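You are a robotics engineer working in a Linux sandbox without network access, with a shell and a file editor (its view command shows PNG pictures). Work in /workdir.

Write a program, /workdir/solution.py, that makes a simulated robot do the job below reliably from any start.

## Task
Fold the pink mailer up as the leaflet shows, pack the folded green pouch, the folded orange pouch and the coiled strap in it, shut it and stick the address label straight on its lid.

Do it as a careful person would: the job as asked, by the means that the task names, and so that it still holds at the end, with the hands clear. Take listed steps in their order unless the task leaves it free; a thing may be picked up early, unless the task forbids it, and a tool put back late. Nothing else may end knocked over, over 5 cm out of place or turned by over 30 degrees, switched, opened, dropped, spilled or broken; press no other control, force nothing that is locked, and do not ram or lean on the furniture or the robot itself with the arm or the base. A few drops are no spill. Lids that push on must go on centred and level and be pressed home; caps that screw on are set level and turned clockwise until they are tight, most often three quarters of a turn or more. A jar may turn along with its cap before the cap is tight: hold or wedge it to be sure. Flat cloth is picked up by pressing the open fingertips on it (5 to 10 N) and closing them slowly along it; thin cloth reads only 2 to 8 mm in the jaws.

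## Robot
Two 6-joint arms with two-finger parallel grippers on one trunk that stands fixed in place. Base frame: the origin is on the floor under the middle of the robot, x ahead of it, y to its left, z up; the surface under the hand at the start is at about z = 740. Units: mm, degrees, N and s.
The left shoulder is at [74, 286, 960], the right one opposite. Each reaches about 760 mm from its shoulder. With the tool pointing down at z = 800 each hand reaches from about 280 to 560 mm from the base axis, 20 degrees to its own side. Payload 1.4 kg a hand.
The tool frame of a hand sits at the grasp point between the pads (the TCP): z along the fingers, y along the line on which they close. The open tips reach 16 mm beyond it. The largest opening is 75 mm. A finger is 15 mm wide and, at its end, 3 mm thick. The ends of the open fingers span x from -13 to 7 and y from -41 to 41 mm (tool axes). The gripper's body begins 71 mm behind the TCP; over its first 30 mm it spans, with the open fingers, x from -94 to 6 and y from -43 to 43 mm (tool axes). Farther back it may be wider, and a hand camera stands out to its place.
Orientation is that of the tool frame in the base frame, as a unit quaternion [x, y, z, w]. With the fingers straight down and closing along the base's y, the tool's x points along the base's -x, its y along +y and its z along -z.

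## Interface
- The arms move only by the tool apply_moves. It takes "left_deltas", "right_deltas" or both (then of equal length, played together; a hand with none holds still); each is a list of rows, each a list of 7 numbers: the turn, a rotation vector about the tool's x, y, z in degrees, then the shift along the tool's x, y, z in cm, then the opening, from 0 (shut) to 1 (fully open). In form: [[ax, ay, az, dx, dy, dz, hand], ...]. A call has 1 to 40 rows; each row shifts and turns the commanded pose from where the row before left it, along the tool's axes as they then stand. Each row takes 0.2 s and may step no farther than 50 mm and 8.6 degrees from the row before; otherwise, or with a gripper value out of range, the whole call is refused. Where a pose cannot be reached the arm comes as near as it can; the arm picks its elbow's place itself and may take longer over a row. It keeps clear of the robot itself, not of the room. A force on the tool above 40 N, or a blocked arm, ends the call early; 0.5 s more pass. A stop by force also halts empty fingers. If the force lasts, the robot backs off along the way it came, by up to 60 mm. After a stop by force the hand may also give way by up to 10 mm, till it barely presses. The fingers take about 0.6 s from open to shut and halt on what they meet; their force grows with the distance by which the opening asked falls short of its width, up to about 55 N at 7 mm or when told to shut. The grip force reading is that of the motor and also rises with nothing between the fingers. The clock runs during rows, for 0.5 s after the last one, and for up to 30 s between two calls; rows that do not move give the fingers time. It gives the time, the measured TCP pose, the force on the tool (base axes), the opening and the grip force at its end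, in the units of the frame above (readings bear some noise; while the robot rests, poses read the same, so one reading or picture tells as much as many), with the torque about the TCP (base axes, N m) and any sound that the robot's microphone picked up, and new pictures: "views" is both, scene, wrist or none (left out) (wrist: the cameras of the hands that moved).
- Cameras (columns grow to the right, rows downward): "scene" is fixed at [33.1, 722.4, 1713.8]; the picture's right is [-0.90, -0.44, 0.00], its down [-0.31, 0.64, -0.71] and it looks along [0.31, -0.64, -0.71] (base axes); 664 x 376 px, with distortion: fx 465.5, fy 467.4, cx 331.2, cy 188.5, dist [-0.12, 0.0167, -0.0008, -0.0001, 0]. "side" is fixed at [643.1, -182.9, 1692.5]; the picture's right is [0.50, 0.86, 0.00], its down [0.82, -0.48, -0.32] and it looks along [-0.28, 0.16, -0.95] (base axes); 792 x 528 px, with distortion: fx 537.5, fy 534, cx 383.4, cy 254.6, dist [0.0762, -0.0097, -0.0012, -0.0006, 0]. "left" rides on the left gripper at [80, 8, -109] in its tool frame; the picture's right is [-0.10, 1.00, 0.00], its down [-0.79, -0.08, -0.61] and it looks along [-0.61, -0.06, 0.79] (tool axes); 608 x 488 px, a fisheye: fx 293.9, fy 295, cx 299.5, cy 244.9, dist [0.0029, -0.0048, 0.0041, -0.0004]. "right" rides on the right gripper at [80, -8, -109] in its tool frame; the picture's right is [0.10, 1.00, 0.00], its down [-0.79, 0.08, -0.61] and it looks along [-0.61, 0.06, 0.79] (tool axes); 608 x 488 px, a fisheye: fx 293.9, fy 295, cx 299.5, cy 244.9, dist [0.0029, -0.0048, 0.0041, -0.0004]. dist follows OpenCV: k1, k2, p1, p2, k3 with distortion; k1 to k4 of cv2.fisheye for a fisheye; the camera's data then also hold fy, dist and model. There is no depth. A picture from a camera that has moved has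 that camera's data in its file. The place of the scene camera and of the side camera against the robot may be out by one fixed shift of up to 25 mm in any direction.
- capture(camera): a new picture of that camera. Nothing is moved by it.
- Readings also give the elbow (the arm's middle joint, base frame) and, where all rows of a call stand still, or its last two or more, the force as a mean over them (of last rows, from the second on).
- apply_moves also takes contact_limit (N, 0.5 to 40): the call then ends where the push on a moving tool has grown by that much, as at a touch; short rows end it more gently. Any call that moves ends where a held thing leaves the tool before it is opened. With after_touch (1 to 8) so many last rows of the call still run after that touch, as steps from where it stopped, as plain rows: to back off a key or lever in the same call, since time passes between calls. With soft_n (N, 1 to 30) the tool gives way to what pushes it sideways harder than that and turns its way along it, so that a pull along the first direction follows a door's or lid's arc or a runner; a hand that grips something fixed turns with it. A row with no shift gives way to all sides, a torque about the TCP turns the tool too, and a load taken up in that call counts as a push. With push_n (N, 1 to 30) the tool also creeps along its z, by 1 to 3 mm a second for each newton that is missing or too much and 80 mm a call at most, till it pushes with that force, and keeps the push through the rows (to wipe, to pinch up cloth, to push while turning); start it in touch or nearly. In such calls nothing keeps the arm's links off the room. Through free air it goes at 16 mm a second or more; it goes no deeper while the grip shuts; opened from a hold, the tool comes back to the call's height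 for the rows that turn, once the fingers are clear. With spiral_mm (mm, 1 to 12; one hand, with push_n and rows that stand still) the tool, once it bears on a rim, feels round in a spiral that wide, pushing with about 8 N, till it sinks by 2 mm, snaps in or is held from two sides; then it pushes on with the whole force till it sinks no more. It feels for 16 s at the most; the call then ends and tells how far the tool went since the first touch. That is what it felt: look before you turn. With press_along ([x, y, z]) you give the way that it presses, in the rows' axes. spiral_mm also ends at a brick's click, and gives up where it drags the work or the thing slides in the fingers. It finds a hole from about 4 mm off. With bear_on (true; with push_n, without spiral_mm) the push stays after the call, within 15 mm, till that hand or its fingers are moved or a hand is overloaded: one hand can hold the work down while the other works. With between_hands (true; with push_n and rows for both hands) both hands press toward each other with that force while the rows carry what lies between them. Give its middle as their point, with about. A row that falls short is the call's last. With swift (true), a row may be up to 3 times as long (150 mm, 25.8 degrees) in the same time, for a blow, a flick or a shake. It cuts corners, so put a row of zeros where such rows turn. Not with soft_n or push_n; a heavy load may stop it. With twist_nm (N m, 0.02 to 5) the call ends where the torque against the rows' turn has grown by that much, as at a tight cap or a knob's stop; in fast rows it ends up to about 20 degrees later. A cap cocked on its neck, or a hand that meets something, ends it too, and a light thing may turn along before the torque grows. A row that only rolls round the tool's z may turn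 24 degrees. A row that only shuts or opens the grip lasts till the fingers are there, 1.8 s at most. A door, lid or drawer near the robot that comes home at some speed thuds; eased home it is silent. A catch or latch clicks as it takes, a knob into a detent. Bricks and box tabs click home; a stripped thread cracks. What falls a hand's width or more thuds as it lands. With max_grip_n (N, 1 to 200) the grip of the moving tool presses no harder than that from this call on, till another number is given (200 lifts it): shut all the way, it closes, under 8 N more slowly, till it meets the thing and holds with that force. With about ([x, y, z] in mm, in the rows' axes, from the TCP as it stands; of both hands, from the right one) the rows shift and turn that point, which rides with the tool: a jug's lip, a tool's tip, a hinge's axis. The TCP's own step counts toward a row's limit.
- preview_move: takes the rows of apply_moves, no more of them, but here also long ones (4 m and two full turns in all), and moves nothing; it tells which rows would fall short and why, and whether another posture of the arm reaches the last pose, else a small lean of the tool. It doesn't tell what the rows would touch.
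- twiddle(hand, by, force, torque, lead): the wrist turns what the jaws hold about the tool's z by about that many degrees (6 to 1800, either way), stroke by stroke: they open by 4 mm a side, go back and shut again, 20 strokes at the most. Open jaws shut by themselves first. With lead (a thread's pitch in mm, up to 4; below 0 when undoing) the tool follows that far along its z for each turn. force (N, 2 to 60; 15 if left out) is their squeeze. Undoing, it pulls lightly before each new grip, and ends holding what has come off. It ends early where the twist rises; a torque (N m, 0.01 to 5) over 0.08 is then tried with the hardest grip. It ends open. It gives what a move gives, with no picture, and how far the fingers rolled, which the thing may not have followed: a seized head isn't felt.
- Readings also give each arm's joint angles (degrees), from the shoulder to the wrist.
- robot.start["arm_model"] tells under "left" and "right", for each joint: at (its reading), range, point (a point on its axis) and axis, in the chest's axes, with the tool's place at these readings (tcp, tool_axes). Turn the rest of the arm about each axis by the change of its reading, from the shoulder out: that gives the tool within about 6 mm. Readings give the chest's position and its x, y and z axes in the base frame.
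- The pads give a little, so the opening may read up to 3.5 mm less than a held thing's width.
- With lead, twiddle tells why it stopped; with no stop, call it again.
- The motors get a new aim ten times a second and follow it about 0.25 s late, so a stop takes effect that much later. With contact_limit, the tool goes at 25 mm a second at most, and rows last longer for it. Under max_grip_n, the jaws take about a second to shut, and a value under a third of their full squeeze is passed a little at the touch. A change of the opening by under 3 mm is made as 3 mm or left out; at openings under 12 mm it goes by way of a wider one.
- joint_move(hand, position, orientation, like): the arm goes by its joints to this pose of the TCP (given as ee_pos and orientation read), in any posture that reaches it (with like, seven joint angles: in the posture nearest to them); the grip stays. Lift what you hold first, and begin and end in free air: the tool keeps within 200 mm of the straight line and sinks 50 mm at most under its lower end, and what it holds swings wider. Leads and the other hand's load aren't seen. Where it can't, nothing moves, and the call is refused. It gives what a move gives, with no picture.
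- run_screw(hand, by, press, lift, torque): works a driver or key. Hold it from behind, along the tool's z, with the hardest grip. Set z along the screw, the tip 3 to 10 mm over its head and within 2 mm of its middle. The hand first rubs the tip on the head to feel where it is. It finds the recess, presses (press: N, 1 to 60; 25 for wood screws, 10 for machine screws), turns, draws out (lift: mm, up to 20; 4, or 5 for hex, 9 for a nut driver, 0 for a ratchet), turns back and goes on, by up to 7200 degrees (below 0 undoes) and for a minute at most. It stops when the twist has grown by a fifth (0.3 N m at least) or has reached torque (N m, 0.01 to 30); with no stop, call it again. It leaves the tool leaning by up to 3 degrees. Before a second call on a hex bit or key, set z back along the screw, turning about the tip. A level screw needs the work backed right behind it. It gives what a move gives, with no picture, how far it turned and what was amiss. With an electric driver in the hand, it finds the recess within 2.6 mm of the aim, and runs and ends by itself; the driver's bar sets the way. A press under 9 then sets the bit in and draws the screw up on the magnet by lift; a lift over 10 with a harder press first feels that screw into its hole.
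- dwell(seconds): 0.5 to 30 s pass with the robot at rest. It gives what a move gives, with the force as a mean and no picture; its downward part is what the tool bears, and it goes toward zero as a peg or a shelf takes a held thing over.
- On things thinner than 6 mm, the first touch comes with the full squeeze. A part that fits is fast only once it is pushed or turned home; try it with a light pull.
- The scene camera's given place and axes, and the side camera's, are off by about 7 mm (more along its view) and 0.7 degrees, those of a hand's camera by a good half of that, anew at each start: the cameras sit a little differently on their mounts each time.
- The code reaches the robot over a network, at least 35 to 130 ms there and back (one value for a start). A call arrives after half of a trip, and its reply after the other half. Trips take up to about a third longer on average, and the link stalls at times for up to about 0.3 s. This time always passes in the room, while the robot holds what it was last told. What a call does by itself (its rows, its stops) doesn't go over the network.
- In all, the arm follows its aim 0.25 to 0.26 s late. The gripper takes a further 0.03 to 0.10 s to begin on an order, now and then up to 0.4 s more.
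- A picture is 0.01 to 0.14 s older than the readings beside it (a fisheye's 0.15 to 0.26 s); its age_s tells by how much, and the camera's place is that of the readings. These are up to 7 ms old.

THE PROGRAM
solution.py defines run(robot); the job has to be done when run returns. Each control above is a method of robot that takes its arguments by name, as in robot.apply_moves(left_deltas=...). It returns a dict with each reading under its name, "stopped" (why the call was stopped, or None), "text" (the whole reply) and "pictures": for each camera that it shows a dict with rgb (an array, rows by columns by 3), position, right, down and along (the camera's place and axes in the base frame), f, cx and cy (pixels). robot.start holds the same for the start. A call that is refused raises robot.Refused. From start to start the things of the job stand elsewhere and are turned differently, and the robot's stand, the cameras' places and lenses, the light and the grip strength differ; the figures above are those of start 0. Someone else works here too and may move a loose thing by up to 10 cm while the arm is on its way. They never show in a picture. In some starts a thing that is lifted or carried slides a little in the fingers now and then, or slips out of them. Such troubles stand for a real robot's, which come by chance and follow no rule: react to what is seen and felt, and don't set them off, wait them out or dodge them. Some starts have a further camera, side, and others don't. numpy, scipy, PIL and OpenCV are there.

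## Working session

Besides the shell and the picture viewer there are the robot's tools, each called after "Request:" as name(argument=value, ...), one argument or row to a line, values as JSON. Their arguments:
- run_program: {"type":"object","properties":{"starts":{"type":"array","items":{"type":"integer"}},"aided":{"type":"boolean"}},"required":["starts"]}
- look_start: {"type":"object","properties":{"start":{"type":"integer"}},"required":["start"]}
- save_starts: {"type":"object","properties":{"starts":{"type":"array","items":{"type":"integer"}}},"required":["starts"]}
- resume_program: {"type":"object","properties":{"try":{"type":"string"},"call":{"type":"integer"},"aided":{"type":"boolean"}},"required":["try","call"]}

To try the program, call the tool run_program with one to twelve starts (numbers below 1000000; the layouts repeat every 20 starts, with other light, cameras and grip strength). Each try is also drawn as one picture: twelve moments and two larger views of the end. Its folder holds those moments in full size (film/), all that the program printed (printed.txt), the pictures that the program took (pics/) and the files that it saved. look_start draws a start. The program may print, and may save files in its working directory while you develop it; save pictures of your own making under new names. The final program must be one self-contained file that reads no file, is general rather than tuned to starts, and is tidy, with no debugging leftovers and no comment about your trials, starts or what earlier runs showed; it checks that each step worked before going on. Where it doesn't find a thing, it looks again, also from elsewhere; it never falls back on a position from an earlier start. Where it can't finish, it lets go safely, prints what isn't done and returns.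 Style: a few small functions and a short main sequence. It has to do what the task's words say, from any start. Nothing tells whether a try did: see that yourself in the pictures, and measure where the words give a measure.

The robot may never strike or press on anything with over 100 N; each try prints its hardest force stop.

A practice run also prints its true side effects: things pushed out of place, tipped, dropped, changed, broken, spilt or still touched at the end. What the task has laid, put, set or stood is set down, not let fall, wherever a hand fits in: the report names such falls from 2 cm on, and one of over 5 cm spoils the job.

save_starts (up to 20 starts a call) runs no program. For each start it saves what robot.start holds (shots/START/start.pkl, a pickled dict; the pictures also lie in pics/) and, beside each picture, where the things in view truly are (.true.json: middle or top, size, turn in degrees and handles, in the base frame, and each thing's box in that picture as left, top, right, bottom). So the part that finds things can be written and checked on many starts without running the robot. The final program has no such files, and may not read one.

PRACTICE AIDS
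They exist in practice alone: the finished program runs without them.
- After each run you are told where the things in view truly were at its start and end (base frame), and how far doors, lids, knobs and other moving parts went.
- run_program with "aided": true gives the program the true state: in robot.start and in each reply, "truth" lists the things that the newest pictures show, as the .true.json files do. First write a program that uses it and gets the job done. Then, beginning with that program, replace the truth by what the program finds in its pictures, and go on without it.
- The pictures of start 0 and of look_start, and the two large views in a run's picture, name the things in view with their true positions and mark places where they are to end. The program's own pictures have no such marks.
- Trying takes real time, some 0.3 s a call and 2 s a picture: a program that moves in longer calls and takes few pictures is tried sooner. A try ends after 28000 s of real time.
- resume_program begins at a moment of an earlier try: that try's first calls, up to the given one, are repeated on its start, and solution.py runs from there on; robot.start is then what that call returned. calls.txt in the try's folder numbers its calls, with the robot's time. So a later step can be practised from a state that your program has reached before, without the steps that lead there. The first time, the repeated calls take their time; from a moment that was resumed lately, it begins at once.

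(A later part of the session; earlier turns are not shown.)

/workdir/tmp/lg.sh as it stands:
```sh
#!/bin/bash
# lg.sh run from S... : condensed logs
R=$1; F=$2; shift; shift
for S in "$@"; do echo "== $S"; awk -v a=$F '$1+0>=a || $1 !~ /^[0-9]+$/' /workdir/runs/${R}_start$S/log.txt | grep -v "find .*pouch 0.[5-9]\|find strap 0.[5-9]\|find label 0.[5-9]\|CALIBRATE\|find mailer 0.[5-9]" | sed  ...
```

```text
truly, at the end (base frame, mm): pink mailer middle [423.0, 1.0, 741.0], turned -94.0 degrees; folded green pouch middle [434.0, 20.0, 752.0], turned -95.0 degrees; pink mailer inside top [427.0, 1.0, 743.0], turned -94.0 degrees; folded orange pouch middle [430.0, 23.0, 770.0], turned -93.0 degrees; coiled strap middle [431.0, -51.0, 752.0], turned -52.0 degrees; address label middle [423.0, -20.0, 802.0], turned -95.0 degrees; pink mailer right wall top middle [416.0, -91.0, 803.0], turned to 88.7 degrees (shut 90.0, open 0.0); pink mailer left wall top middle [430.0, 94.0, 803.0], turned to 85.1 degrees (shut 90.0, open 0.0); pink mailer right outer wall middle [416.0, -94.0, 772.0], turned to 89.5 degrees (shut 90.0, open 0.0); pink mailer right lid wing middle [418.0, -81.0, 778.0], turned to 95.6 degrees (shut 90.0, open 0.0); pink mailer left front ear middle [398.0, 96.0, 771.0], turned to 89.5 degrees (shut 90.0, open 0.0); pink mailer right front ear middle [384.0, -89.0, 771.0], turned to 89.5 degrees (shut 90.0, open 0.0); pink mailer right inner wall middle [416.0, -87.0, 773.0], turned to 90.6 degrees (shut 90.0, open 0.0); pink mailer left outer wall middle [430.0, 97.0, 772.0], turned to 89.6 degrees (shut 90.0, open 0.0); pink mailer left lid wing middle [430.0, 83.0, 778.0], turned to 95.5 degrees (shut 90.0, open 0.0); pink mailer left inner wall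 middle [430.0, 90.0, 773.0], turned to 94.2 degrees (shut 90.0, open 0.0)
truly, parts that move: pink mailer left front ear turns from 90 (shut) to 0 (open) degrees: -0 at the start, -41.2 to 156.2 on the way, 89.5 at the end; pink mailer left outer wall turns from 90 (shut) to 0 (open) degrees: -0 at the start, -0.1 to 90.4 on the way, 89.6 at the end; pink mailer front wall turns from 90 (shut) to 0 (open) degrees: 0 at the start, 0 to 150.1 on the way, 89.3 at the end; pink mailer left wall top turns from 90 (shut) to 0 (open) degrees: 0 at the start, 0 to 98 on the way, 85.1 at the end; pink mailer left inner wall turns from 90 (shut) to 0 (open) degrees: 0 at the start, 0 to 110.9 on the way, 94.2 at the end; pink mailer left back ear turns from 90 (shut) to 0 (open) degrees: 0 at the start, -35.3 to 151.3 on the way, 89.5 at the end; pink mailer back wall turns from 90 (shut) to 0 (open) degrees: -0 at the start, -0 to 150 on the way, 91.1 at the end; pink mailer right front ear turns from 90 (shut) to 0 (open) degrees: -0 at the start, -41.2 to 156.1 on the way, 89.5 at the end
The mailer is folded, packed, shut and labelled.

start 59: the program ran to its end; ended at 1086 s after 631 calls; force stops 1, the hardest at 45 N; side effects: none; picture: runs/095_start59/film.png
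truly, at the start (base frame, mm): pink mailer middle [395.0, 160.0, 741.0], turned -99.0 degrees; folded green pouch middle [588.0, -133.0, 749.0], turned -104.0 degrees; pink mailer inside top [399.0, 159.0, 743.0], turned -99.0 degrees; folded orange pouch middle [592.0, -265.0, 749.0], turned 10.0 degrees; coiled strap middle [493.0, -86.0, 749.0], turned 62.0 degrees; address label middle [516.0, 347.0, 815.0], turned -54.0 degrees; pink mailer front wall middle [309.0, 174.0, 741.0], turned to 0.0 degrees (shut 90.0, open 0.0); pink mailer left front ear middle [329.0, 289.0, 741.0], turned to -0.0 degrees (shut 90.0, open 0.0); pink mailer left outer wall middle [415.0, 285.0, 741.0], turned to -0.0 degrees (shut 90.0, open 0.0); pink mailer left wall top middle [420.0, 318.0, 741.0], turned to 0.0 degrees (shut 90.0, open 0.0); pink mailer back wall middle [481.0, 146.0, 741.0], turned to -0.0 degrees (shut 90.0, open 0.0); pink mailer right front ear middle [291.0, 58.0, 741.0], turned to -0.0 degrees (shut 90.0, open 0.0); pink mailer left inner wall middle [426.0, 351.0, 741.0], turned to 0.0 degrees (shut 90.0, open 0.0); pink mailer left back ear middle [498.0, 262.0, 741.0], turned to 0.0 degrees (shut 90.0, open 0.0); pink mailer right outer wall middle [374.0, 35.0, 741.0], turned to -0.0 degrees (shut 90.0, open 0.0); pink mailer right wall top middle [369.0, 2.0, 741.0], turned to 0.0 degrees (shut 90.0, open 0.0)
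truly, at the end (base frame, mm): pink mailer middle [406.0, -12.0, 741.0], turned -92.0 degrees; folded green pouch middle [415.0, 12.0, 752.0], turned -90.0 degrees; pink mailer inside top [410.0, -12.0, 743.0], turned -92.0 degrees; folded orange pouch middle [416.0, 7.0, 770.0], turned 84.0 degrees; coiled strap middle [412.0, -66.0, 752.0], turned -152.0 degrees; address label middle [402.0, -32.0, 802.0], turned -90.0 degrees; pink mailer left wall top middle [410.0, 81.0, 803.0], turned to 79.5 degrees (shut 90.0, open 0.0); pink mailer right wall top middle [402.0, -104.0, 803.0], turned to 87.1 degrees (shut 90.0, open 0.0); pink mailer left outer wall middle [410.0, 84.0, 772.0], turned to 89.6 degrees (shut 90.0, open 0.0); pink mailer left inner wall middle [410.0, 77.0, 774.0], turned to 99.7 degrees (shut 90.0, open 0.0); pink mailer right outer wall middle [402.0, -108.0, 772.0], turned to 89.6 degrees (shut 90.0, open 0.0); pink mailer left lid wing middle [410.0, 70.0, 778.0], turned to 97.8 degrees (shut 90.0, open 0.0); pink mailer right lid wing middle [403.0, -95.0, 778.0], turned to 93.0 degrees (shut 90.0, open 0.0); pink mailer right inner wall middle [402.0, -101.0, 773.0], turned to 92.2 degrees (shut 90.0, open 0.0); pink mailer right back ear middle [433.0, -106.0, 770.0], turned to 89.5 degrees (shut 90.0, open 0.0); pink mailer lid middle [406.0, -12.0, 800.0], turned to 91.2 degrees (shut 90.0, open 0.0)
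truly, parts that move: pink mailer front wall turns from 90 (shut) to 0 (open) degrees: 0 at the start, 0 to 144.7 on the way, 89.3 at the end; pink mailer left front ear turns from 90 (shut) to 0 (open) degrees: -0 at the start, -23 to 158 on the way, 89.5 at the end; pink mailer left outer wall turns from 90 (shut) to 0 (open) degrees: -0 at the start, -0.1 to 90.9 on the way, 89.6 at the end; pink mailer left wall top turns from 90 (shut) to 0 (open) degrees: 0 at the start, -0.2 to 86.2 on the way, 79.5 at the end; pink mailer back wall turns from 90 (shut) to 0 (open) degrees: -0 at the start, -0 to 155.8 on the way, 91.1 at the end; pink mailer right front ear turns from 90 (shut) to 0 (open) degrees: -0 at the start, -23 to 154.2 on the way, 89.5 at the end; pink mailer left inner wall turns from 90 (shut) to 0 (open) degrees: 0 at the start, 0 to 110.6 on the way, 99.7 at the end; pink mailer left back ear turns from 90 (shut) to 0 (open) degrees: 0 at the start, -56.9 to 154.8 on the way, 89.5 at the end
roll a side over: stopped in row 4 (left hand): the force on the tool passed its limit at 45 N (the readings are from after the stop); the commanded pose is now the measured one
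The mailer is folded, packed, shut and labelled.

start 40: the program ran to its end; ended at 1028 s after 622 calls; force stops 0; side effects: none; picture: runs/095_start40/film.png
truly, at the start (base frame, mm): pink mailer middle [322.0, 18.0, 741.0], turned -101.0 degrees; folded green pouch middle [537.0, -334.0, 749.0], turned -61.0 degrees; pink mailer inside top [326.0, 17.0, 743.0], turned -101.0 degrees; folded orange pouch middle [294.0, -346.0, 749.0], turned -180.0 degrees; coiled strap middle [521.0, -231.0, 749.0], turned 83.0 degrees; address label middle [503.0, 215.0, 815.0], turned -86.0 degrees; pink mailer front wall middle [237.0, 35.0, 741.0], turned to 0.0 degrees (shut 90.0, open 0.0); pink mailer right inner wall middle [284.0, -172.0, 741.0], turned to 0.0 degrees (shut 90.0, open 0.0); pink mailer left front ear middle [260.0, 150.0, 741.0], turned to -0.0 degrees (shut 90.0, open 0.0); pink mailer right wall top middle [291.0, -139.0, 741.0], turned to 0.0 degrees (shut 90.0, open 0.0); pink mailer right front ear middle [215.0, -81.0, 741.0], turned to -0.0 degrees (shut 90.0, open 0.0); pink mailer left outer wall middle [346.0, 142.0, 741.0], turned to -0.0 degrees (shut 90.0, open 0.0); pink mailer right outer wall middle [297.0, -106.0, 741.0], turned to -0.0 degrees (shut 90.0, open 0.0); pink mailer back wall middle [407.0, 1.0, 741.0], turned to -0.0 degrees (shut 90.0, open 0.0); pink mailer left wall top middle [353.0, 175.0, 741.0], turned to 0.0 degrees (shut 90.0, open 0.0); pink mailer right back ear middle [383.0, -114.0, 741.0], turned to 0.0 degrees (shut 90.0, open 0.0)
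truly, at the end (base frame, mm): pink mailer middle [411.0, -126.0, 741.0], turned -93.0 degrees; folded green pouch middle [423.0, -109.0, 752.0], turned 88.0 degrees; pink mailer inside top [415.0, -127.0, 743.0], turned -93.0 degrees; folded orange pouch middle [420.0, -106.0, 770.0], turned -93.0 degrees; coiled strap middle [421.0, -183.0, 752.0], turned -111.0 degrees; address label middle [409.0, -147.0, 802.0], turned -93.0 degrees; pink mailer left wall top middle [416.0, -34.0, 803.0], turned to 83.6 degrees (shut 90.0, open 0.0); pink mailer right wall top middle [406.0, -219.0, 803.0], turned to 84.4 degrees (shut 90.0, open 0.0); pink mailer left front ear middle [384.0, -32.0, 771.0], turned to 89.5 degrees (shut 90.0, open 0.0); pink mailer left outer wall middle [416.0, -30.0, 772.0], turned to 89.6 degrees (shut 90.0, open 0.0); pink mailer left lid wing middle [416.0, -44.0, 778.0], turned to 95.7 degrees (shut 90.0, open 0.0); pink mailer left inner wall middle [416.0, -38.0, 773.0], turned to 95.7 degrees (shut 90.0, open 0.0); pink mailer right outer wall middle [406.0, -222.0, 772.0], turned to 89.6 degrees (shut 90.0, open 0.0); pink mailer right lid wing middle [407.0, -209.0, 778.0], turned to 93.9 degrees (shut 90.0, open 0.0); pink mailer right inner wall middle [407.0, -215.0, 773.0], turned to 94.9 degrees (shut 90.0, open 0.0); pink mailer right front ear middle [374.0, -217.0, 771.0], turned to 89.5 degrees (shut 90.0, open 0.0)
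truly, parts that move: pink mailer front wall turns from 90 (shut) to 0 (open) degrees: 0 at the start, 0 to 147 on the way, 89.2 at the end; pink mailer right inner wall turns from 90 (shut) to 0 (open) degrees: 0 at the start, 0 to 108.1 on the way, 94.9 at the end; pink mailer left front ear turns from 90 (shut) to 0 (open) degrees: -0 at the start, -27.9 to 154.6 on the way, 89.5 at the end; pink mailer right wall top turns from 90 (shut) to 0 (open) degrees: 0 at the start, 0 to 98.6 on the way, 84.4 at the end; pink mailer right front ear turns from 90 (shut) to 0 (open) degrees: -0 at the start, -27.9 to 151.9 on the way, 89.5 at the end; pink mailer left outer wall turns from 90 (shut) to 0 (open) degrees: -0 at the start, -0.1 to 90.4 on the way, 89.6 at the end; pink mailer right outer wall turns from 90 (shut) to 0 (open) degrees: -0 at the start, -0.1 to 90.4 on the way, 89.6 at the end; pink mailer back wall turns from 90 (shut) to 0 (open) degrees: -0 at the start, -0 to 153.8 on the way, 91.2 at the end
The mailer is folded, packed, shut and labelled.

start 48: the program ran to its end; ended at 153 s after 128 calls; force stops 0; side effects: none; picture: runs/095_start48/film.png
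truly, at the start (base frame, mm): pink mailer middle [270.0, 82.0, 741.0], turned -106.0 degrees; folded green pouch middle [364.0, -282.0, 749.0], turned 103.0 degrees; pink mailer inside top [274.0, 81.0, 743.0], turned -106.0 degrees; folded orange pouch middle [226.0, -296.0, 749.0], turned 157.0 degrees; coiled strap middle [231.0, -198.0, 749.0], turned -46.0 degrees; address label middle [428.0, 273.0, 815.0], turned -83.0 degrees; pink mailer right lid wing middle [408.0, -68.0, 741.0], turned to 0.0 degrees (shut 90.0, open 0.0); pink mailer right back ear middle [321.0, -54.0, 741.0], turned to 0.0 degrees (shut 90.0, open 0.0); pink mailer right inner wall middle [218.0, -104.0, 741.0], turned to 0.0 degrees (shut 90.0, open 0.0); pink mailer front wall middle [187.0, 106.0, 741.0], turned to 0.0 degrees (shut 90.0, open 0.0); pink mailer right wall top middle [227.0, -72.0, 741.0], turned to 0.0 degrees (shut 90.0, open 0.0); pink mailer back wall middle [354.0, 59.0, 741.0], turned to -0.0 degrees (shut 90.0, open 0.0); pink mailer right outer wall middle [236.0, -39.0, 741.0], turned to -0.0 degrees (shut 90.0, open 0.0); pink mailer left outer wall middle [305.0, 204.0, 741.0], turned to -0.0 degrees (shut 90.0, open 0.0); pink mailer right front ear middle [156.0, -7.0, 741.0], turned to -0.0 degrees (shut 90.0, open 0.0); pink mailer left front ear middle [220.0, 219.0, 741.0], turned to -0.0 degrees (shut 90.0, open 0.0)
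truly, at the end (base frame, mm): pink mailer middle [270.0, 82.0, 741.0], turned -106.0 degrees; folded green pouch middle [436.0, -388.0, 749.0], turned -161.0 degrees; pink mailer inside top [274.0, 81.0, 743.0], turned -106.0 degrees; folded orange pouch middle [332.0, -405.0, 749.0], turned -141.0 degrees; coiled strap middle [183.0, -277.0, 749.0], turned -49.0 degrees; address label middle [428.0, 273.0, 815.0], turned -83.0 degrees; pink mailer left inner wall middle [323.0, 269.0, 741.0], turned to 0.0 degrees (shut 90.0, open 0.0); pink mailer left wall top middle [314.0, 237.0, 741.0], turned to 0.0 degrees (shut 90.0, open 0.0); pink mailer right inner wall middle [218.0, -104.0, 741.0], turned to 0.0 degrees (shut 90.0, open 0.0); pink mailer right wall top middle [227.0, -72.0, 741.0], turned to 0.0 degrees (shut 90.0, open 0.0); pink mailer right back ear middle [321.0, -54.0, 741.0], turned to 0.0 degrees (shut 90.0, open 0.0); pink mailer left front ear middle [220.0, 219.0, 741.0], turned to -0.0 degrees (shut 90.0, open 0.0); pink mailer left outer wall middle [305.0, 204.0, 741.0], turned to -0.0 degrees (shut 90.0, open 0.0); pink mailer right outer wall middle [236.0, -39.0, 741.0], turned to -0.0 degrees (shut 90.0, open 0.0); pink mailer right lid wing middle [408.0, -68.0, 741.0], turned to 0.0 degrees (shut 90.0, open 0.0); pink mailer left back ear middle [385.0, 172.0, 741.0], turned to 0.0 degrees (shut 90.0, open 0.0)
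truly, parts that move: pink mailer right lid wing turns from 90 (shut) to 0 (open) degrees: 0 at the start, 0 to 0 on the way, 0 at the end; pink mailer right back ear turns from 90 (shut) to 0 (open) degrees: 0 at the start, 0 to 0 on the way, 0 at the end; pink mailer right inner wall turns from 90 (shut) to 0 (open) degrees: 0 at the start, 0 to 0 on the way, 0 at the end; pink mailer front wall turns from 90 (shut) to 0 (open) degrees: 0 at the start, 0 to 0 on the way, 0 at the end; pink mailer right wall top turns from 90 (shut) to 0 (open) degrees: 0 at the start, 0 to 0 on the way, 0 at the end; pink mailer back wall turns from 90 (shut) to 0 (open) degrees: -0 at the start, -0 to -0 on the way, -0 at the end; pink mailer right outer wall turns from 90 (shut) to 0 (open) degrees: -0 at the start, -0 to -0 on the way, -0 at the end; pink mailer left outer wall turns from 90 (shut) to 0 (open) degrees: -0 at the start, -0 to -0 on the way, -0 at the end
set the strap aside: no grip on the strap is within reach
set the strap aside: no grip on the strap is within reach
set the strap aside: no grip on the strap is within reach
Stopped: could not set the strap aside. Not done: make room, fold walls, fold sides, pack, close mailer, label mailer.

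start 51: the program ran to its end; ended at 1071 s after 619 calls; force stops 0; side effects: none; picture: runs/095_start51/film.png
truly, at the start (base frame, mm): pink mailer middle [441.0, 37.0, 741.0], turned -71.0 degrees; folded green pouch middle [677.0, -193.0, 749.0], turned -27.0 degrees; pink mailer inside top [445.0, 39.0, 743.0], turned -71.0 degrees; folded orange pouch middle [480.0, -387.0, 749.0], turned -152.0 degrees; coiled strap middle [487.0, -268.0, 749.0], turned -118.0 degrees; address label middle [625.0, 338.0, 815.0], turned -78.0 degrees; pink mailer left front ear middle [321.0, 119.0, 741.0], turned to -0.0 degrees (shut 90.0, open 0.0); pink mailer front wall middle [359.0, 8.0, 741.0], turned to 0.0 degrees (shut 90.0, open 0.0); pink mailer left outer wall middle [399.0, 157.0, 741.0], turned to -0.0 degrees (shut 90.0, open 0.0); pink mailer left wall top middle [388.0, 189.0, 741.0], turned to 0.0 degrees (shut 90.0, open 0.0); pink mailer left inner wall middle [377.0, 220.0, 741.0], turned to 0.0 degrees (shut 90.0, open 0.0); pink mailer left back ear middle [483.0, 177.0, 741.0], turned to 0.0 degrees (shut 90.0, open 0.0); pink mailer back wall middle [523.0, 66.0, 741.0], turned to -0.0 degrees (shut 90.0, open 0.0); pink mailer right front ear middle [399.0, -102.0, 741.0], turned to -0.0 degrees (shut 90.0, open 0.0); pink mailer right outer wall middle [483.0, -82.0, 741.0], turned to -0.0 degrees (shut 90.0, open 0.0); pink mailer left lid wing middle [569.0, 196.0, 741.0], turned to 0.0 degrees (shut 90.0, open 0.0)
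truly, at the end (base frame, mm): pink mailer middle [404.0, 6.0, 741.0], turned -97.0 degrees; folded green pouch middle [417.0, 28.0, 752.0], turned 83.0 degrees; pink mailer inside top [408.0, 6.0, 743.0], turned -97.0 degrees; folded orange pouch middle [412.0, 26.0, 770.0], turned -94.0 degrees; coiled strap middle [410.0, -49.0, 752.0], turned 45.0 degrees; address label middle [401.0, -15.0, 802.0], turned -96.0 degrees; pink mailer right wall top middle [393.0, -86.0, 803.0], turned to 87.0 degrees (shut 90.0, open 0.0); pink mailer left wall top middle [415.0, 98.0, 803.0], turned to 85.9 degrees (shut 90.0, open 0.0); pink mailer right outer wall middle [393.0, -89.0, 772.0], turned to 89.6 degrees (shut 90.0, open 0.0); pink mailer left front ear middle [383.0, 102.0, 771.0], turned to 89.5 degrees (shut 90.0, open 0.0); pink mailer right lid wing middle [395.0, -76.0, 778.0], turned to 94.0 degrees (shut 90.0, open 0.0); pink mailer left outer wall middle [415.0, 101.0, 772.0], turned to 89.6 degrees (shut 90.0, open 0.0); pink mailer right inner wall middle [393.0, -82.0, 773.0], turned to 92.3 degrees (shut 90.0, open 0.0); pink mailer left lid wing middle [414.0, 88.0, 778.0], turned to 94.9 degrees (shut 90.0, open 0.0); pink mailer right front ear middle [361.0, -82.0, 771.0], turned to 89.5 degrees (shut 90.0, open 0.0); pink mailer left inner wall middle [414.0, 94.0, 773.0], turned to 93.4 degrees (shut 90.0, open 0.0)
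truly, parts that move: pink mailer left front ear turns from 90 (shut) to 0 (open) degrees: -0 at the start, -32.5 to 156.1 on the way, 89.5 at the end; pink mailer front wall turns from 90 (shut) to 0 (open) degrees: 0 at the start, 0 to 148 on the way, 89.2 at the end; pink mailer left outer wall turns from 90 (shut) to 0 (open) degrees: -0 at the start, -0.1 to 90.4 on the way, 89.6 at the end; pink mailer left wall top turns from 90 (shut) to 0 (open) degrees: 0 at the start, -0.2 to 98.7 on the way, 85.9 at the end; pink mailer left inner wall turns from 90 (shut) to 0 (open) degrees: 0 at the start, 0 to 108.3 on the way, 93.4 at the end; pink mailer left back ear turns from 90 (shut) to 0 (open) degrees: 0 at the start, -36.9 to 150.2 on the way, 89.5 at the end; pink mailer back wall turns from 90 (shut) to 0 (open) degrees: -0 at the start, -0 to 150.4 on the way, 91.2 at the end; pink mailer right front ear turns from 90 (shut) to 0 (open) degrees: -0 at the start, -32.5 to 151.6 on the way, 89.5 at the end
slide the blank: stopped in row 2 (right hand): the arm was blocked (hand on something outside); the commanded pose is now the measured one
The mailer is folded, packed, shut and labelled.

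start 55: the program ran to its end; ended at 808 s after 479 calls; force stops 2, the hardest at 40 N; side effects: none; picture: runs/095_start55/film.png
truly, at the start (base frame, mm): pink mailer middle [380.0, 85.0, 741.0], turned -78.0 degrees; folded green pouch middle [600.0, -187.0, 749.0], turned 40.0 degrees; pink mailer inside top [384.0, 86.0, 743.0], turned -78.0 degrees; folded orange pouch middle [467.0, -198.0, 749.0], turned -178.0 degrees; coiled strap middle [599.0, -76.0, 749.0], turned 105.0 degrees; address label middle [617.0, 423.0, 815.0], turned -97.0 degrees; pink mailer front wall middle [295.0, 66.0, 741.0], turned to 0.0 degrees (shut 90.0, open 0.0); pink mailer left front ear middle [271.0, 181.0, 741.0], turned to -0.0 degrees (shut 90.0, open 0.0); pink mailer right front ear middle [322.0, -48.0, 741.0], turned to -0.0 degrees (shut 90.0, open 0.0); pink mailer left outer wall middle [353.0, 208.0, 741.0], turned to -0.0 degrees (shut 90.0, open 0.0); pink mailer right inner wall middle [422.0, -104.0, 741.0], turned to 0.0 degrees (shut 90.0, open 0.0); pink mailer left wall top middle [346.0, 241.0, 741.0], turned to 0.0 degrees (shut 90.0, open 0.0); pink mailer right wall top middle [414.0, -72.0, 741.0], turned to 0.0 degrees (shut 90.0, open 0.0); pink mailer right outer wall middle [407.0, -39.0, 741.0], turned to -0.0 degrees (shut 90.0, open 0.0); pink mailer left inner wall middle [339.0, 274.0, 741.0], turned to 0.0 degrees (shut 90.0, open 0.0); pink mailer back wall middle [465.0, 104.0, 741.0], turned to -0.0 degrees (shut 90.0, open 0.0)
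truly, at the end (base frame, mm): pink mailer middle [404.0, -5.0, 741.0], turned -95.0 degrees; folded green pouch middle [463.0, -442.0, 749.0], turned 12.0 degrees; pink mailer inside top [408.0, -6.0, 743.0], turned -95.0 degrees; folded orange pouch middle [445.0, -335.0, 749.0], turned -153.0 degrees; coiled strap middle [317.0, -332.0, 749.0], turned 129.0 degrees; address label middle [617.0, 423.0, 815.0], turned -97.0 degrees; pink mailer left wall top middle [417.0, 128.0, 793.0], turned to 35.2 degrees (shut 90.0, open 0.0); pink mailer left inner wall middle [414.0, 99.0, 805.0], turned to 76.3 degrees (shut 90.0, open 0.0); pink mailer right lid wing middle [456.0, -118.0, 858.0], turned to 0.0 degrees (shut 90.0, open 0.0); pink mailer right inner wall middle [386.0, -197.0, 751.0], turned to 18.0 degrees (shut 90.0, open 0.0); pink mailer right front ear middle [363.0, -96.0, 772.0], turned to 87.1 degrees (shut 90.0, open 0.0); pink mailer left front ear middle [380.0, 91.0, 772.0], turned to 86.7 degrees (shut 90.0, open 0.0); pink mailer right wall top middle [389.0, -165.0, 742.0], turned to 0.1 degrees (shut 90.0, open 0.0); pink mailer left outer wall middle [415.0, 109.0, 766.0], turned to 51.9 degrees (shut 90.0, open 0.0); pink mailer left lid wing middle [476.0, 95.0, 858.0], turned to 1.0 degrees (shut 90.0, open 0.0); pink mailer right outer wall middle [393.0, -131.0, 742.0], turned to 0.1 degrees (shut 90.0, open 0.0)
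truly, parts that move: pink mailer front wall turns from 90 (shut) to 0 (open) degrees: 0 at the start, 0 to 146.8 on the way, 87.3 at the end; pink mailer left front ear turns from 90 (shut) to 0 (open) degrees: -0 at the start, -27.9 to 154.7 on the way, 86.7 at the end; pink mailer right front ear turns from 90 (shut) to 0 (open) degrees: -0 at the start, -27.9 to 155.7 on the way, 87.1 at the end; pink mailer left outer wall turns from 90 (shut) to 0 (open) degrees: -0 at the start, -0.1 to 90.5 on the way, 51.9 at the end; pink mailer right inner wall turns from 90 (shut) to 0 (open) degrees: 0 at the start, 0 to 41.6 on the way, 18 at the end; pink mailer left wall top turns from 90 (shut) to 0 (open) degrees: 0 at the start, -0.5 to 63.6 on the way, 35.2 at the end; pink mailer right wall top turns from 90 (shut) to 0 (open) degrees: 0 at the start, 0 to 3 on the way, 0.1 at the end; pink mailer right outer wall turns from 90 (shut) to 0 (open) degrees: -0 at the start, -0.1 to 0.3 on the way, 0.1 at the end
curl a side: stopped in row 10 (left hand): the force on the tool passed its limit at 40 N (the readings are from after the stop); the commanded pose is now the measured one
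roll a side over: stopped in row 11 (right hand): the force on the tool passed its limit at 40 N (the readings are from after the stop); the commanded pose is now the measured one
Stopped: could not roll a side over. Not done: fold sides, pack, close mailer, label mailer.

start 57: the program ran to its end; ended at 1118 s after 652 calls; force stops 0; side effects: none; picture: runs/095_start57/film.png
truly, at the start (base frame, mm): pink mailer middle [432.0, 53.0, 741.0], turned -83.0 degrees; folded green pouch middle [533.0, -237.0, 749.0], turned -147.0 degrees; pink mailer inside top [436.0, 53.0, 743.0], turned -83.0 degrees; folded orange pouch middle [525.0, -388.0, 749.0], turned -115.0 degrees; coiled strap middle [322.0, -145.0, 749.0], turned -45.0 degrees; address label middle [642.0, 353.0, 815.0], turned -117.0 degrees; pink mailer left front ear middle [332.0, 159.0, 741.0], turned to -0.0 degrees (shut 90.0, open 0.0); pink mailer front wall middle [346.0, 42.0, 741.0], turned to 0.0 degrees (shut 90.0, open 0.0); pink mailer right front ear middle [361.0, -74.0, 741.0], turned to -0.0 degrees (shut 90.0, open 0.0); pink mailer right inner wall middle [455.0, -139.0, 741.0], turned to 0.0 degrees (shut 90.0, open 0.0); pink mailer right wall top middle [451.0, -106.0, 741.0], turned to 0.0 degrees (shut 90.0, open 0.0); pink mailer left outer wall middle [416.0, 178.0, 741.0], turned to -0.0 degrees (shut 90.0, open 0.0); pink mailer right outer wall middle [447.0, -73.0, 741.0], turned to -0.0 degrees (shut 90.0, open 0.0); pink mailer left wall top middle [412.0, 212.0, 741.0], turned to 0.0 degrees (shut 90.0, open 0.0); pink mailer left inner wall middle [408.0, 245.0, 741.0], turned to 0.0 degrees (shut 90.0, open 0.0); pink mailer left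 back ear middle [502.0, 180.0, 741.0], turned to 0.0 degrees (shut 90.0, open 0.0)
truly, at the end (base frame, mm): pink mailer middle [396.0, -21.0, 741.0], turned -96.0 degrees; folded green pouch middle [408.0, 2.0, 752.0], turned -95.0 degrees; pink mailer inside top [400.0, -21.0, 743.0], turned -96.0 degrees; folded orange pouch middle [409.0, -2.0, 770.0], turned 83.0 degrees; coiled strap middle [399.0, -71.0, 752.0], turned 120.0 degrees; address label middle [392.0, -43.0, 802.0], turned -96.0 degrees; pink mailer right wall top middle [386.0, -113.0, 803.0], turned to 87.3 degrees (shut 90.0, open 0.0); pink mailer left wall top middle [405.0, 72.0, 803.0], turned to 82.7 degrees (shut 90.0, open 0.0); pink mailer right outer wall middle [386.0, -116.0, 772.0], turned to 89.6 degrees (shut 90.0, open 0.0); pink mailer right lid wing middle [388.0, -103.0, 778.0], turned to 94.2 degrees (shut 90.0, open 0.0); pink mailer left front ear middle [374.0, 75.0, 771.0], turned to 89.5 degrees (shut 90.0, open 0.0); pink mailer right front ear middle [354.0, -109.0, 771.0], turned to 89.5 degrees (shut 90.0, open 0.0); pink mailer right inner wall middle [386.0, -109.0, 773.0], turned to 92.0 degrees (shut 90.0, open 0.0); pink mailer left outer wall middle [406.0, 75.0, 772.0], turned to 89.6 degrees (shut 90.0, open 0.0); pink mailer left lid wing middle [405.0, 61.0, 778.0], turned to 95.4 degrees (shut 90.0, open 0.0); pink mailer left inner wall middle [405.0, 68.0, 773.0], turned to 96.5 degrees (shut 90.0, open 0.0)
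truly, parts that move: pink mailer left front ear turns from 90 (shut) to 0 (open) degrees: -0 at the start, -41.3 to 152.8 on the way, 89.5 at the end; pink mailer front wall turns from 90 (shut) to 0 (open) degrees: 0 at the start, 0 to 150.2 on the way, 89.2 at the end; pink mailer right front ear turns from 90 (shut) to 0 (open) degrees: -0 at the start, -41.3 to 152.6 on the way, 89.5 at the end; pink mailer right inner wall turns from 90 (shut) to 0 (open) degrees: 0 at the start, 0 to 110.2 on the way, 92 at the end; pink mailer right wall top turns from 90 (shut) to 0 (open) degrees: 0 at the start, 0 to 98.4 on the way, 87.3 at the end; pink mailer left outer wall turns from 90 (shut) to 0 (open) degrees: -0 at the start, -0.1 to 90.4 on the way, 89.6 at the end; pink mailer right outer wall turns from 90 (shut) to 0 (open) degrees: -0 at the start, -0.1 to 90.4 on the way, 89.6 at the end; pink mailer left wall top turns from 90 (shut) to 0 (open) degrees: 0 at the start, -0.4 to 98.1 on the way, 82.7 at the end
The mailer is folded, packed, shut and labelled.
```

```bash
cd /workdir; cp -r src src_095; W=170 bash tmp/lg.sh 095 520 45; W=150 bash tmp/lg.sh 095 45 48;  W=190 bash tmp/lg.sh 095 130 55
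```

```text
== 45
524 863 look (416,-110,-94) err(18,-10,-4) lid=-5 tuck=60
524 863 BEND_TUCK -> (420,-107,-94) err(14,-9,-3) lid=-3 tuck=86
540 889 CLOSE_WINGS
547 905 LOWER_LID
553 914 fit 169 0.69 (414,-109,-94)
553 914 look (414,-109,-94) err(17,-14,-3) lid=40 tuck=109 Rwing=94[98] Lwing=94
555 917 .. lower_lid:1927>follow:1908 ['stopped in row 4 (right hand): the held thing left the tool']
568 935 look (416,-109,-94) err(15,-12,-3) lid=90 tuck=90
568 935 STICK_LABEL
583 962 .. label_in_hand:2046 ['right hand out of reach (row 3: the arm would meet the other arm; short by 5.0 mm and 0.0 degrees)']
584 963 .. label_in_hand:2046 ['right hand out of reach (row 1: the arm would meet the other arm; short by 26.0 mm and 0.0 degrees)']
585 964 .. label_in_hand:2046 ['right hand out of reach (row 1: the arm would meet the other arm; short by 25.0 mm and 0.0 degrees)']
586 964 .. view:787>wait:780 ['right hand out of reach (row 1: the arm would meet the other arm; short by 24.0 mm and 0.0 degrees)']
588 965 find label 0.36 (382,-122,-95) err(11,-55,-2)
607 1006 fit 58 0.36 (377,-102,-100)
609 1006 look (348,9,-141) err(16,9,-3) lid=90[47] Rwing=90[98]
612 1010 find label 0.44 (366,2,-171) err(-16,6,-33)
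623 1022 END cpu 17 (348,9,-141) err(16,9,-3)

== 48
65 73 stations (295,-70,-90) (385,-70,-90)
65 73 SET_ASIDE orange pouch
71 82 picked orange pouch 0.78 (216,-300,154) err(8,7,-3) (216,-300,154) (-16, 10, 0, 75) 45.5
77 90 SET_ASIDE green pouch
83 100 picked green pouch 0.67 (356,-288,-81) err(-5,9,176) (356,-288,99) (14, 10, 0, 75) 45.5
89 108 SET_ASIDE strap
100 124 TROUBLE no grip on the strap is within reach
112 141 look (268,79,-107) err(3,-1,-1)
112 141 SET_ASIDE strap
112 141 TROUBLE no grip on the strap is within reach
118 146 look (268,79,-107) err(3,-1,-1)
118 146 SET_ASIDE strap
118 146 TROUBLE no grip on the strap is within reach
124 151 look (268,79,-107) err(4,-1,-1)
128 153 END cpu 13 (268,79,-107) err(4,-1,-1)

== 55
133 172 look (334,15,-90) err(-7,5,0)
133 172 SLIDE_BLANK -> (331,4,-91) err(-8,5,1)
185 238 solve [0.4 1.4 0.8 1.4 0.7 0.3 0.7 0.3 1.9 0.5 0.3]
186 242 CURL_SIDE 1 -> (332,3,-91) err(-7,6,1) Rinn=18
202 278 CURL_SIDE -1
207 290 .. curl_side:1364>curl:1349 ['stopped in row 10 (left hand): the force on the tool passed its limit at 40 N']
207 290 TROUBLE stopped in row 10 (left hand): the force on the tool passed its limit at 40 N
216 300 look (332,3,-91) err(-8,6,1) Linn=0[7]
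216 300 CURL_SIDE -1 -> (332,2,-91) err(-4,6,1) Rinn=13[18] Linn=17
226 323 LIFT_BACK -> (334,12,-86) err(-7,6,1) back=35 Rinn=19
246 366 BEND_BACK -> (335,12,-86) err(-7,6,1) back=90 Rinn=20 Rbe=-14 Lbe=-25[-15]
264 408 SHOVE -> (394,9,-91) err(-6,7,0) back=76 Rbe=-14 Lfe=0 Lbe=-25
271 420 LIFT_FRONT -> (400,8,-91) err(-5,7,1) front=46 back=73 Lbe=-17
289 455 BEND_FRONT -> (401,9,-92) err(-5,6,1) front=92 Rfe=-8[-13] Lfe=-14 Lbe=-13
306 488 FOLD_EARS 1 -> (400,12,-92) err(-8,5,1) front=87 Rfe=-2[-13] Rbe=-10 Lfe=-12
328 533 look (400,11,-92) err(-8,4,1) front=81 Rfe=86 Rbe=86[82]
328 533 FOLD_EARS -1 -> (403,10,-91) err(-7,7,2) Rfe=85 Lfe=-1[-13] Lbe=-10
350 578 look (401,8,-92) err(-5,6,1) back=70 Rinn=19 Rfe=86 Lfe=86 Lbe=86
350 578 ROLL_SIDE -1
350 578 PROP_SIDE -1 -> (401,9,-92) err(-6,6,1) front=78 Rfe=85 Lout=39 Ltop=2 Linn=15
385 650 SEAT_SIDE -1 -> (403,10,-91) err(-6,7,2) front=88 back=89 Lout=52 Ltop=47[36] Linn=63[76] Lbe=86 Lwing=0
401 679 ROLL_SIDE -1
408 694 SEAT_SIDE -1
409 697 .. seat_side:1702 ['stopped in row 11 (right hand): the force on the tool passed its limit at 40 N']
409 697 TROUBLE stopped in row 11 (right hand): the force on the tool passed its limit at 40 N
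409 697 TROUBLE stopped in row 11 (right hand): the force on the tool passed its limit at 40 N
421 712 look (407,2,-93) err(-6,6,1) front=85 back=88 Rinn=21[18] Rbe=86 Lout=26[52] Ltop=46[20]
421 712 ROLL_SIDE -1
428 727 SEAT_SIDE -1
429 730 .. seat_side:1702 ['stopped in row 7 (left hand): the held thing left the tool']
448 759 look (409,3,-93) err(-6,6,1) back=89 Lout=52 Ltop=48[38]
448 759 ROLL_SIDE -1
455 774 SEAT_SIDE -1
456 777 .. seat_side:1702 ['stopped in row 11 (left hand): the held thing left the tool']
475 806 look (412,1,-94) err(-6,8,1) back=88 Rinn=19 Ltop=46[35]
479 808 END cpu 13 (412,1,-94) err(-6,8,1)
```

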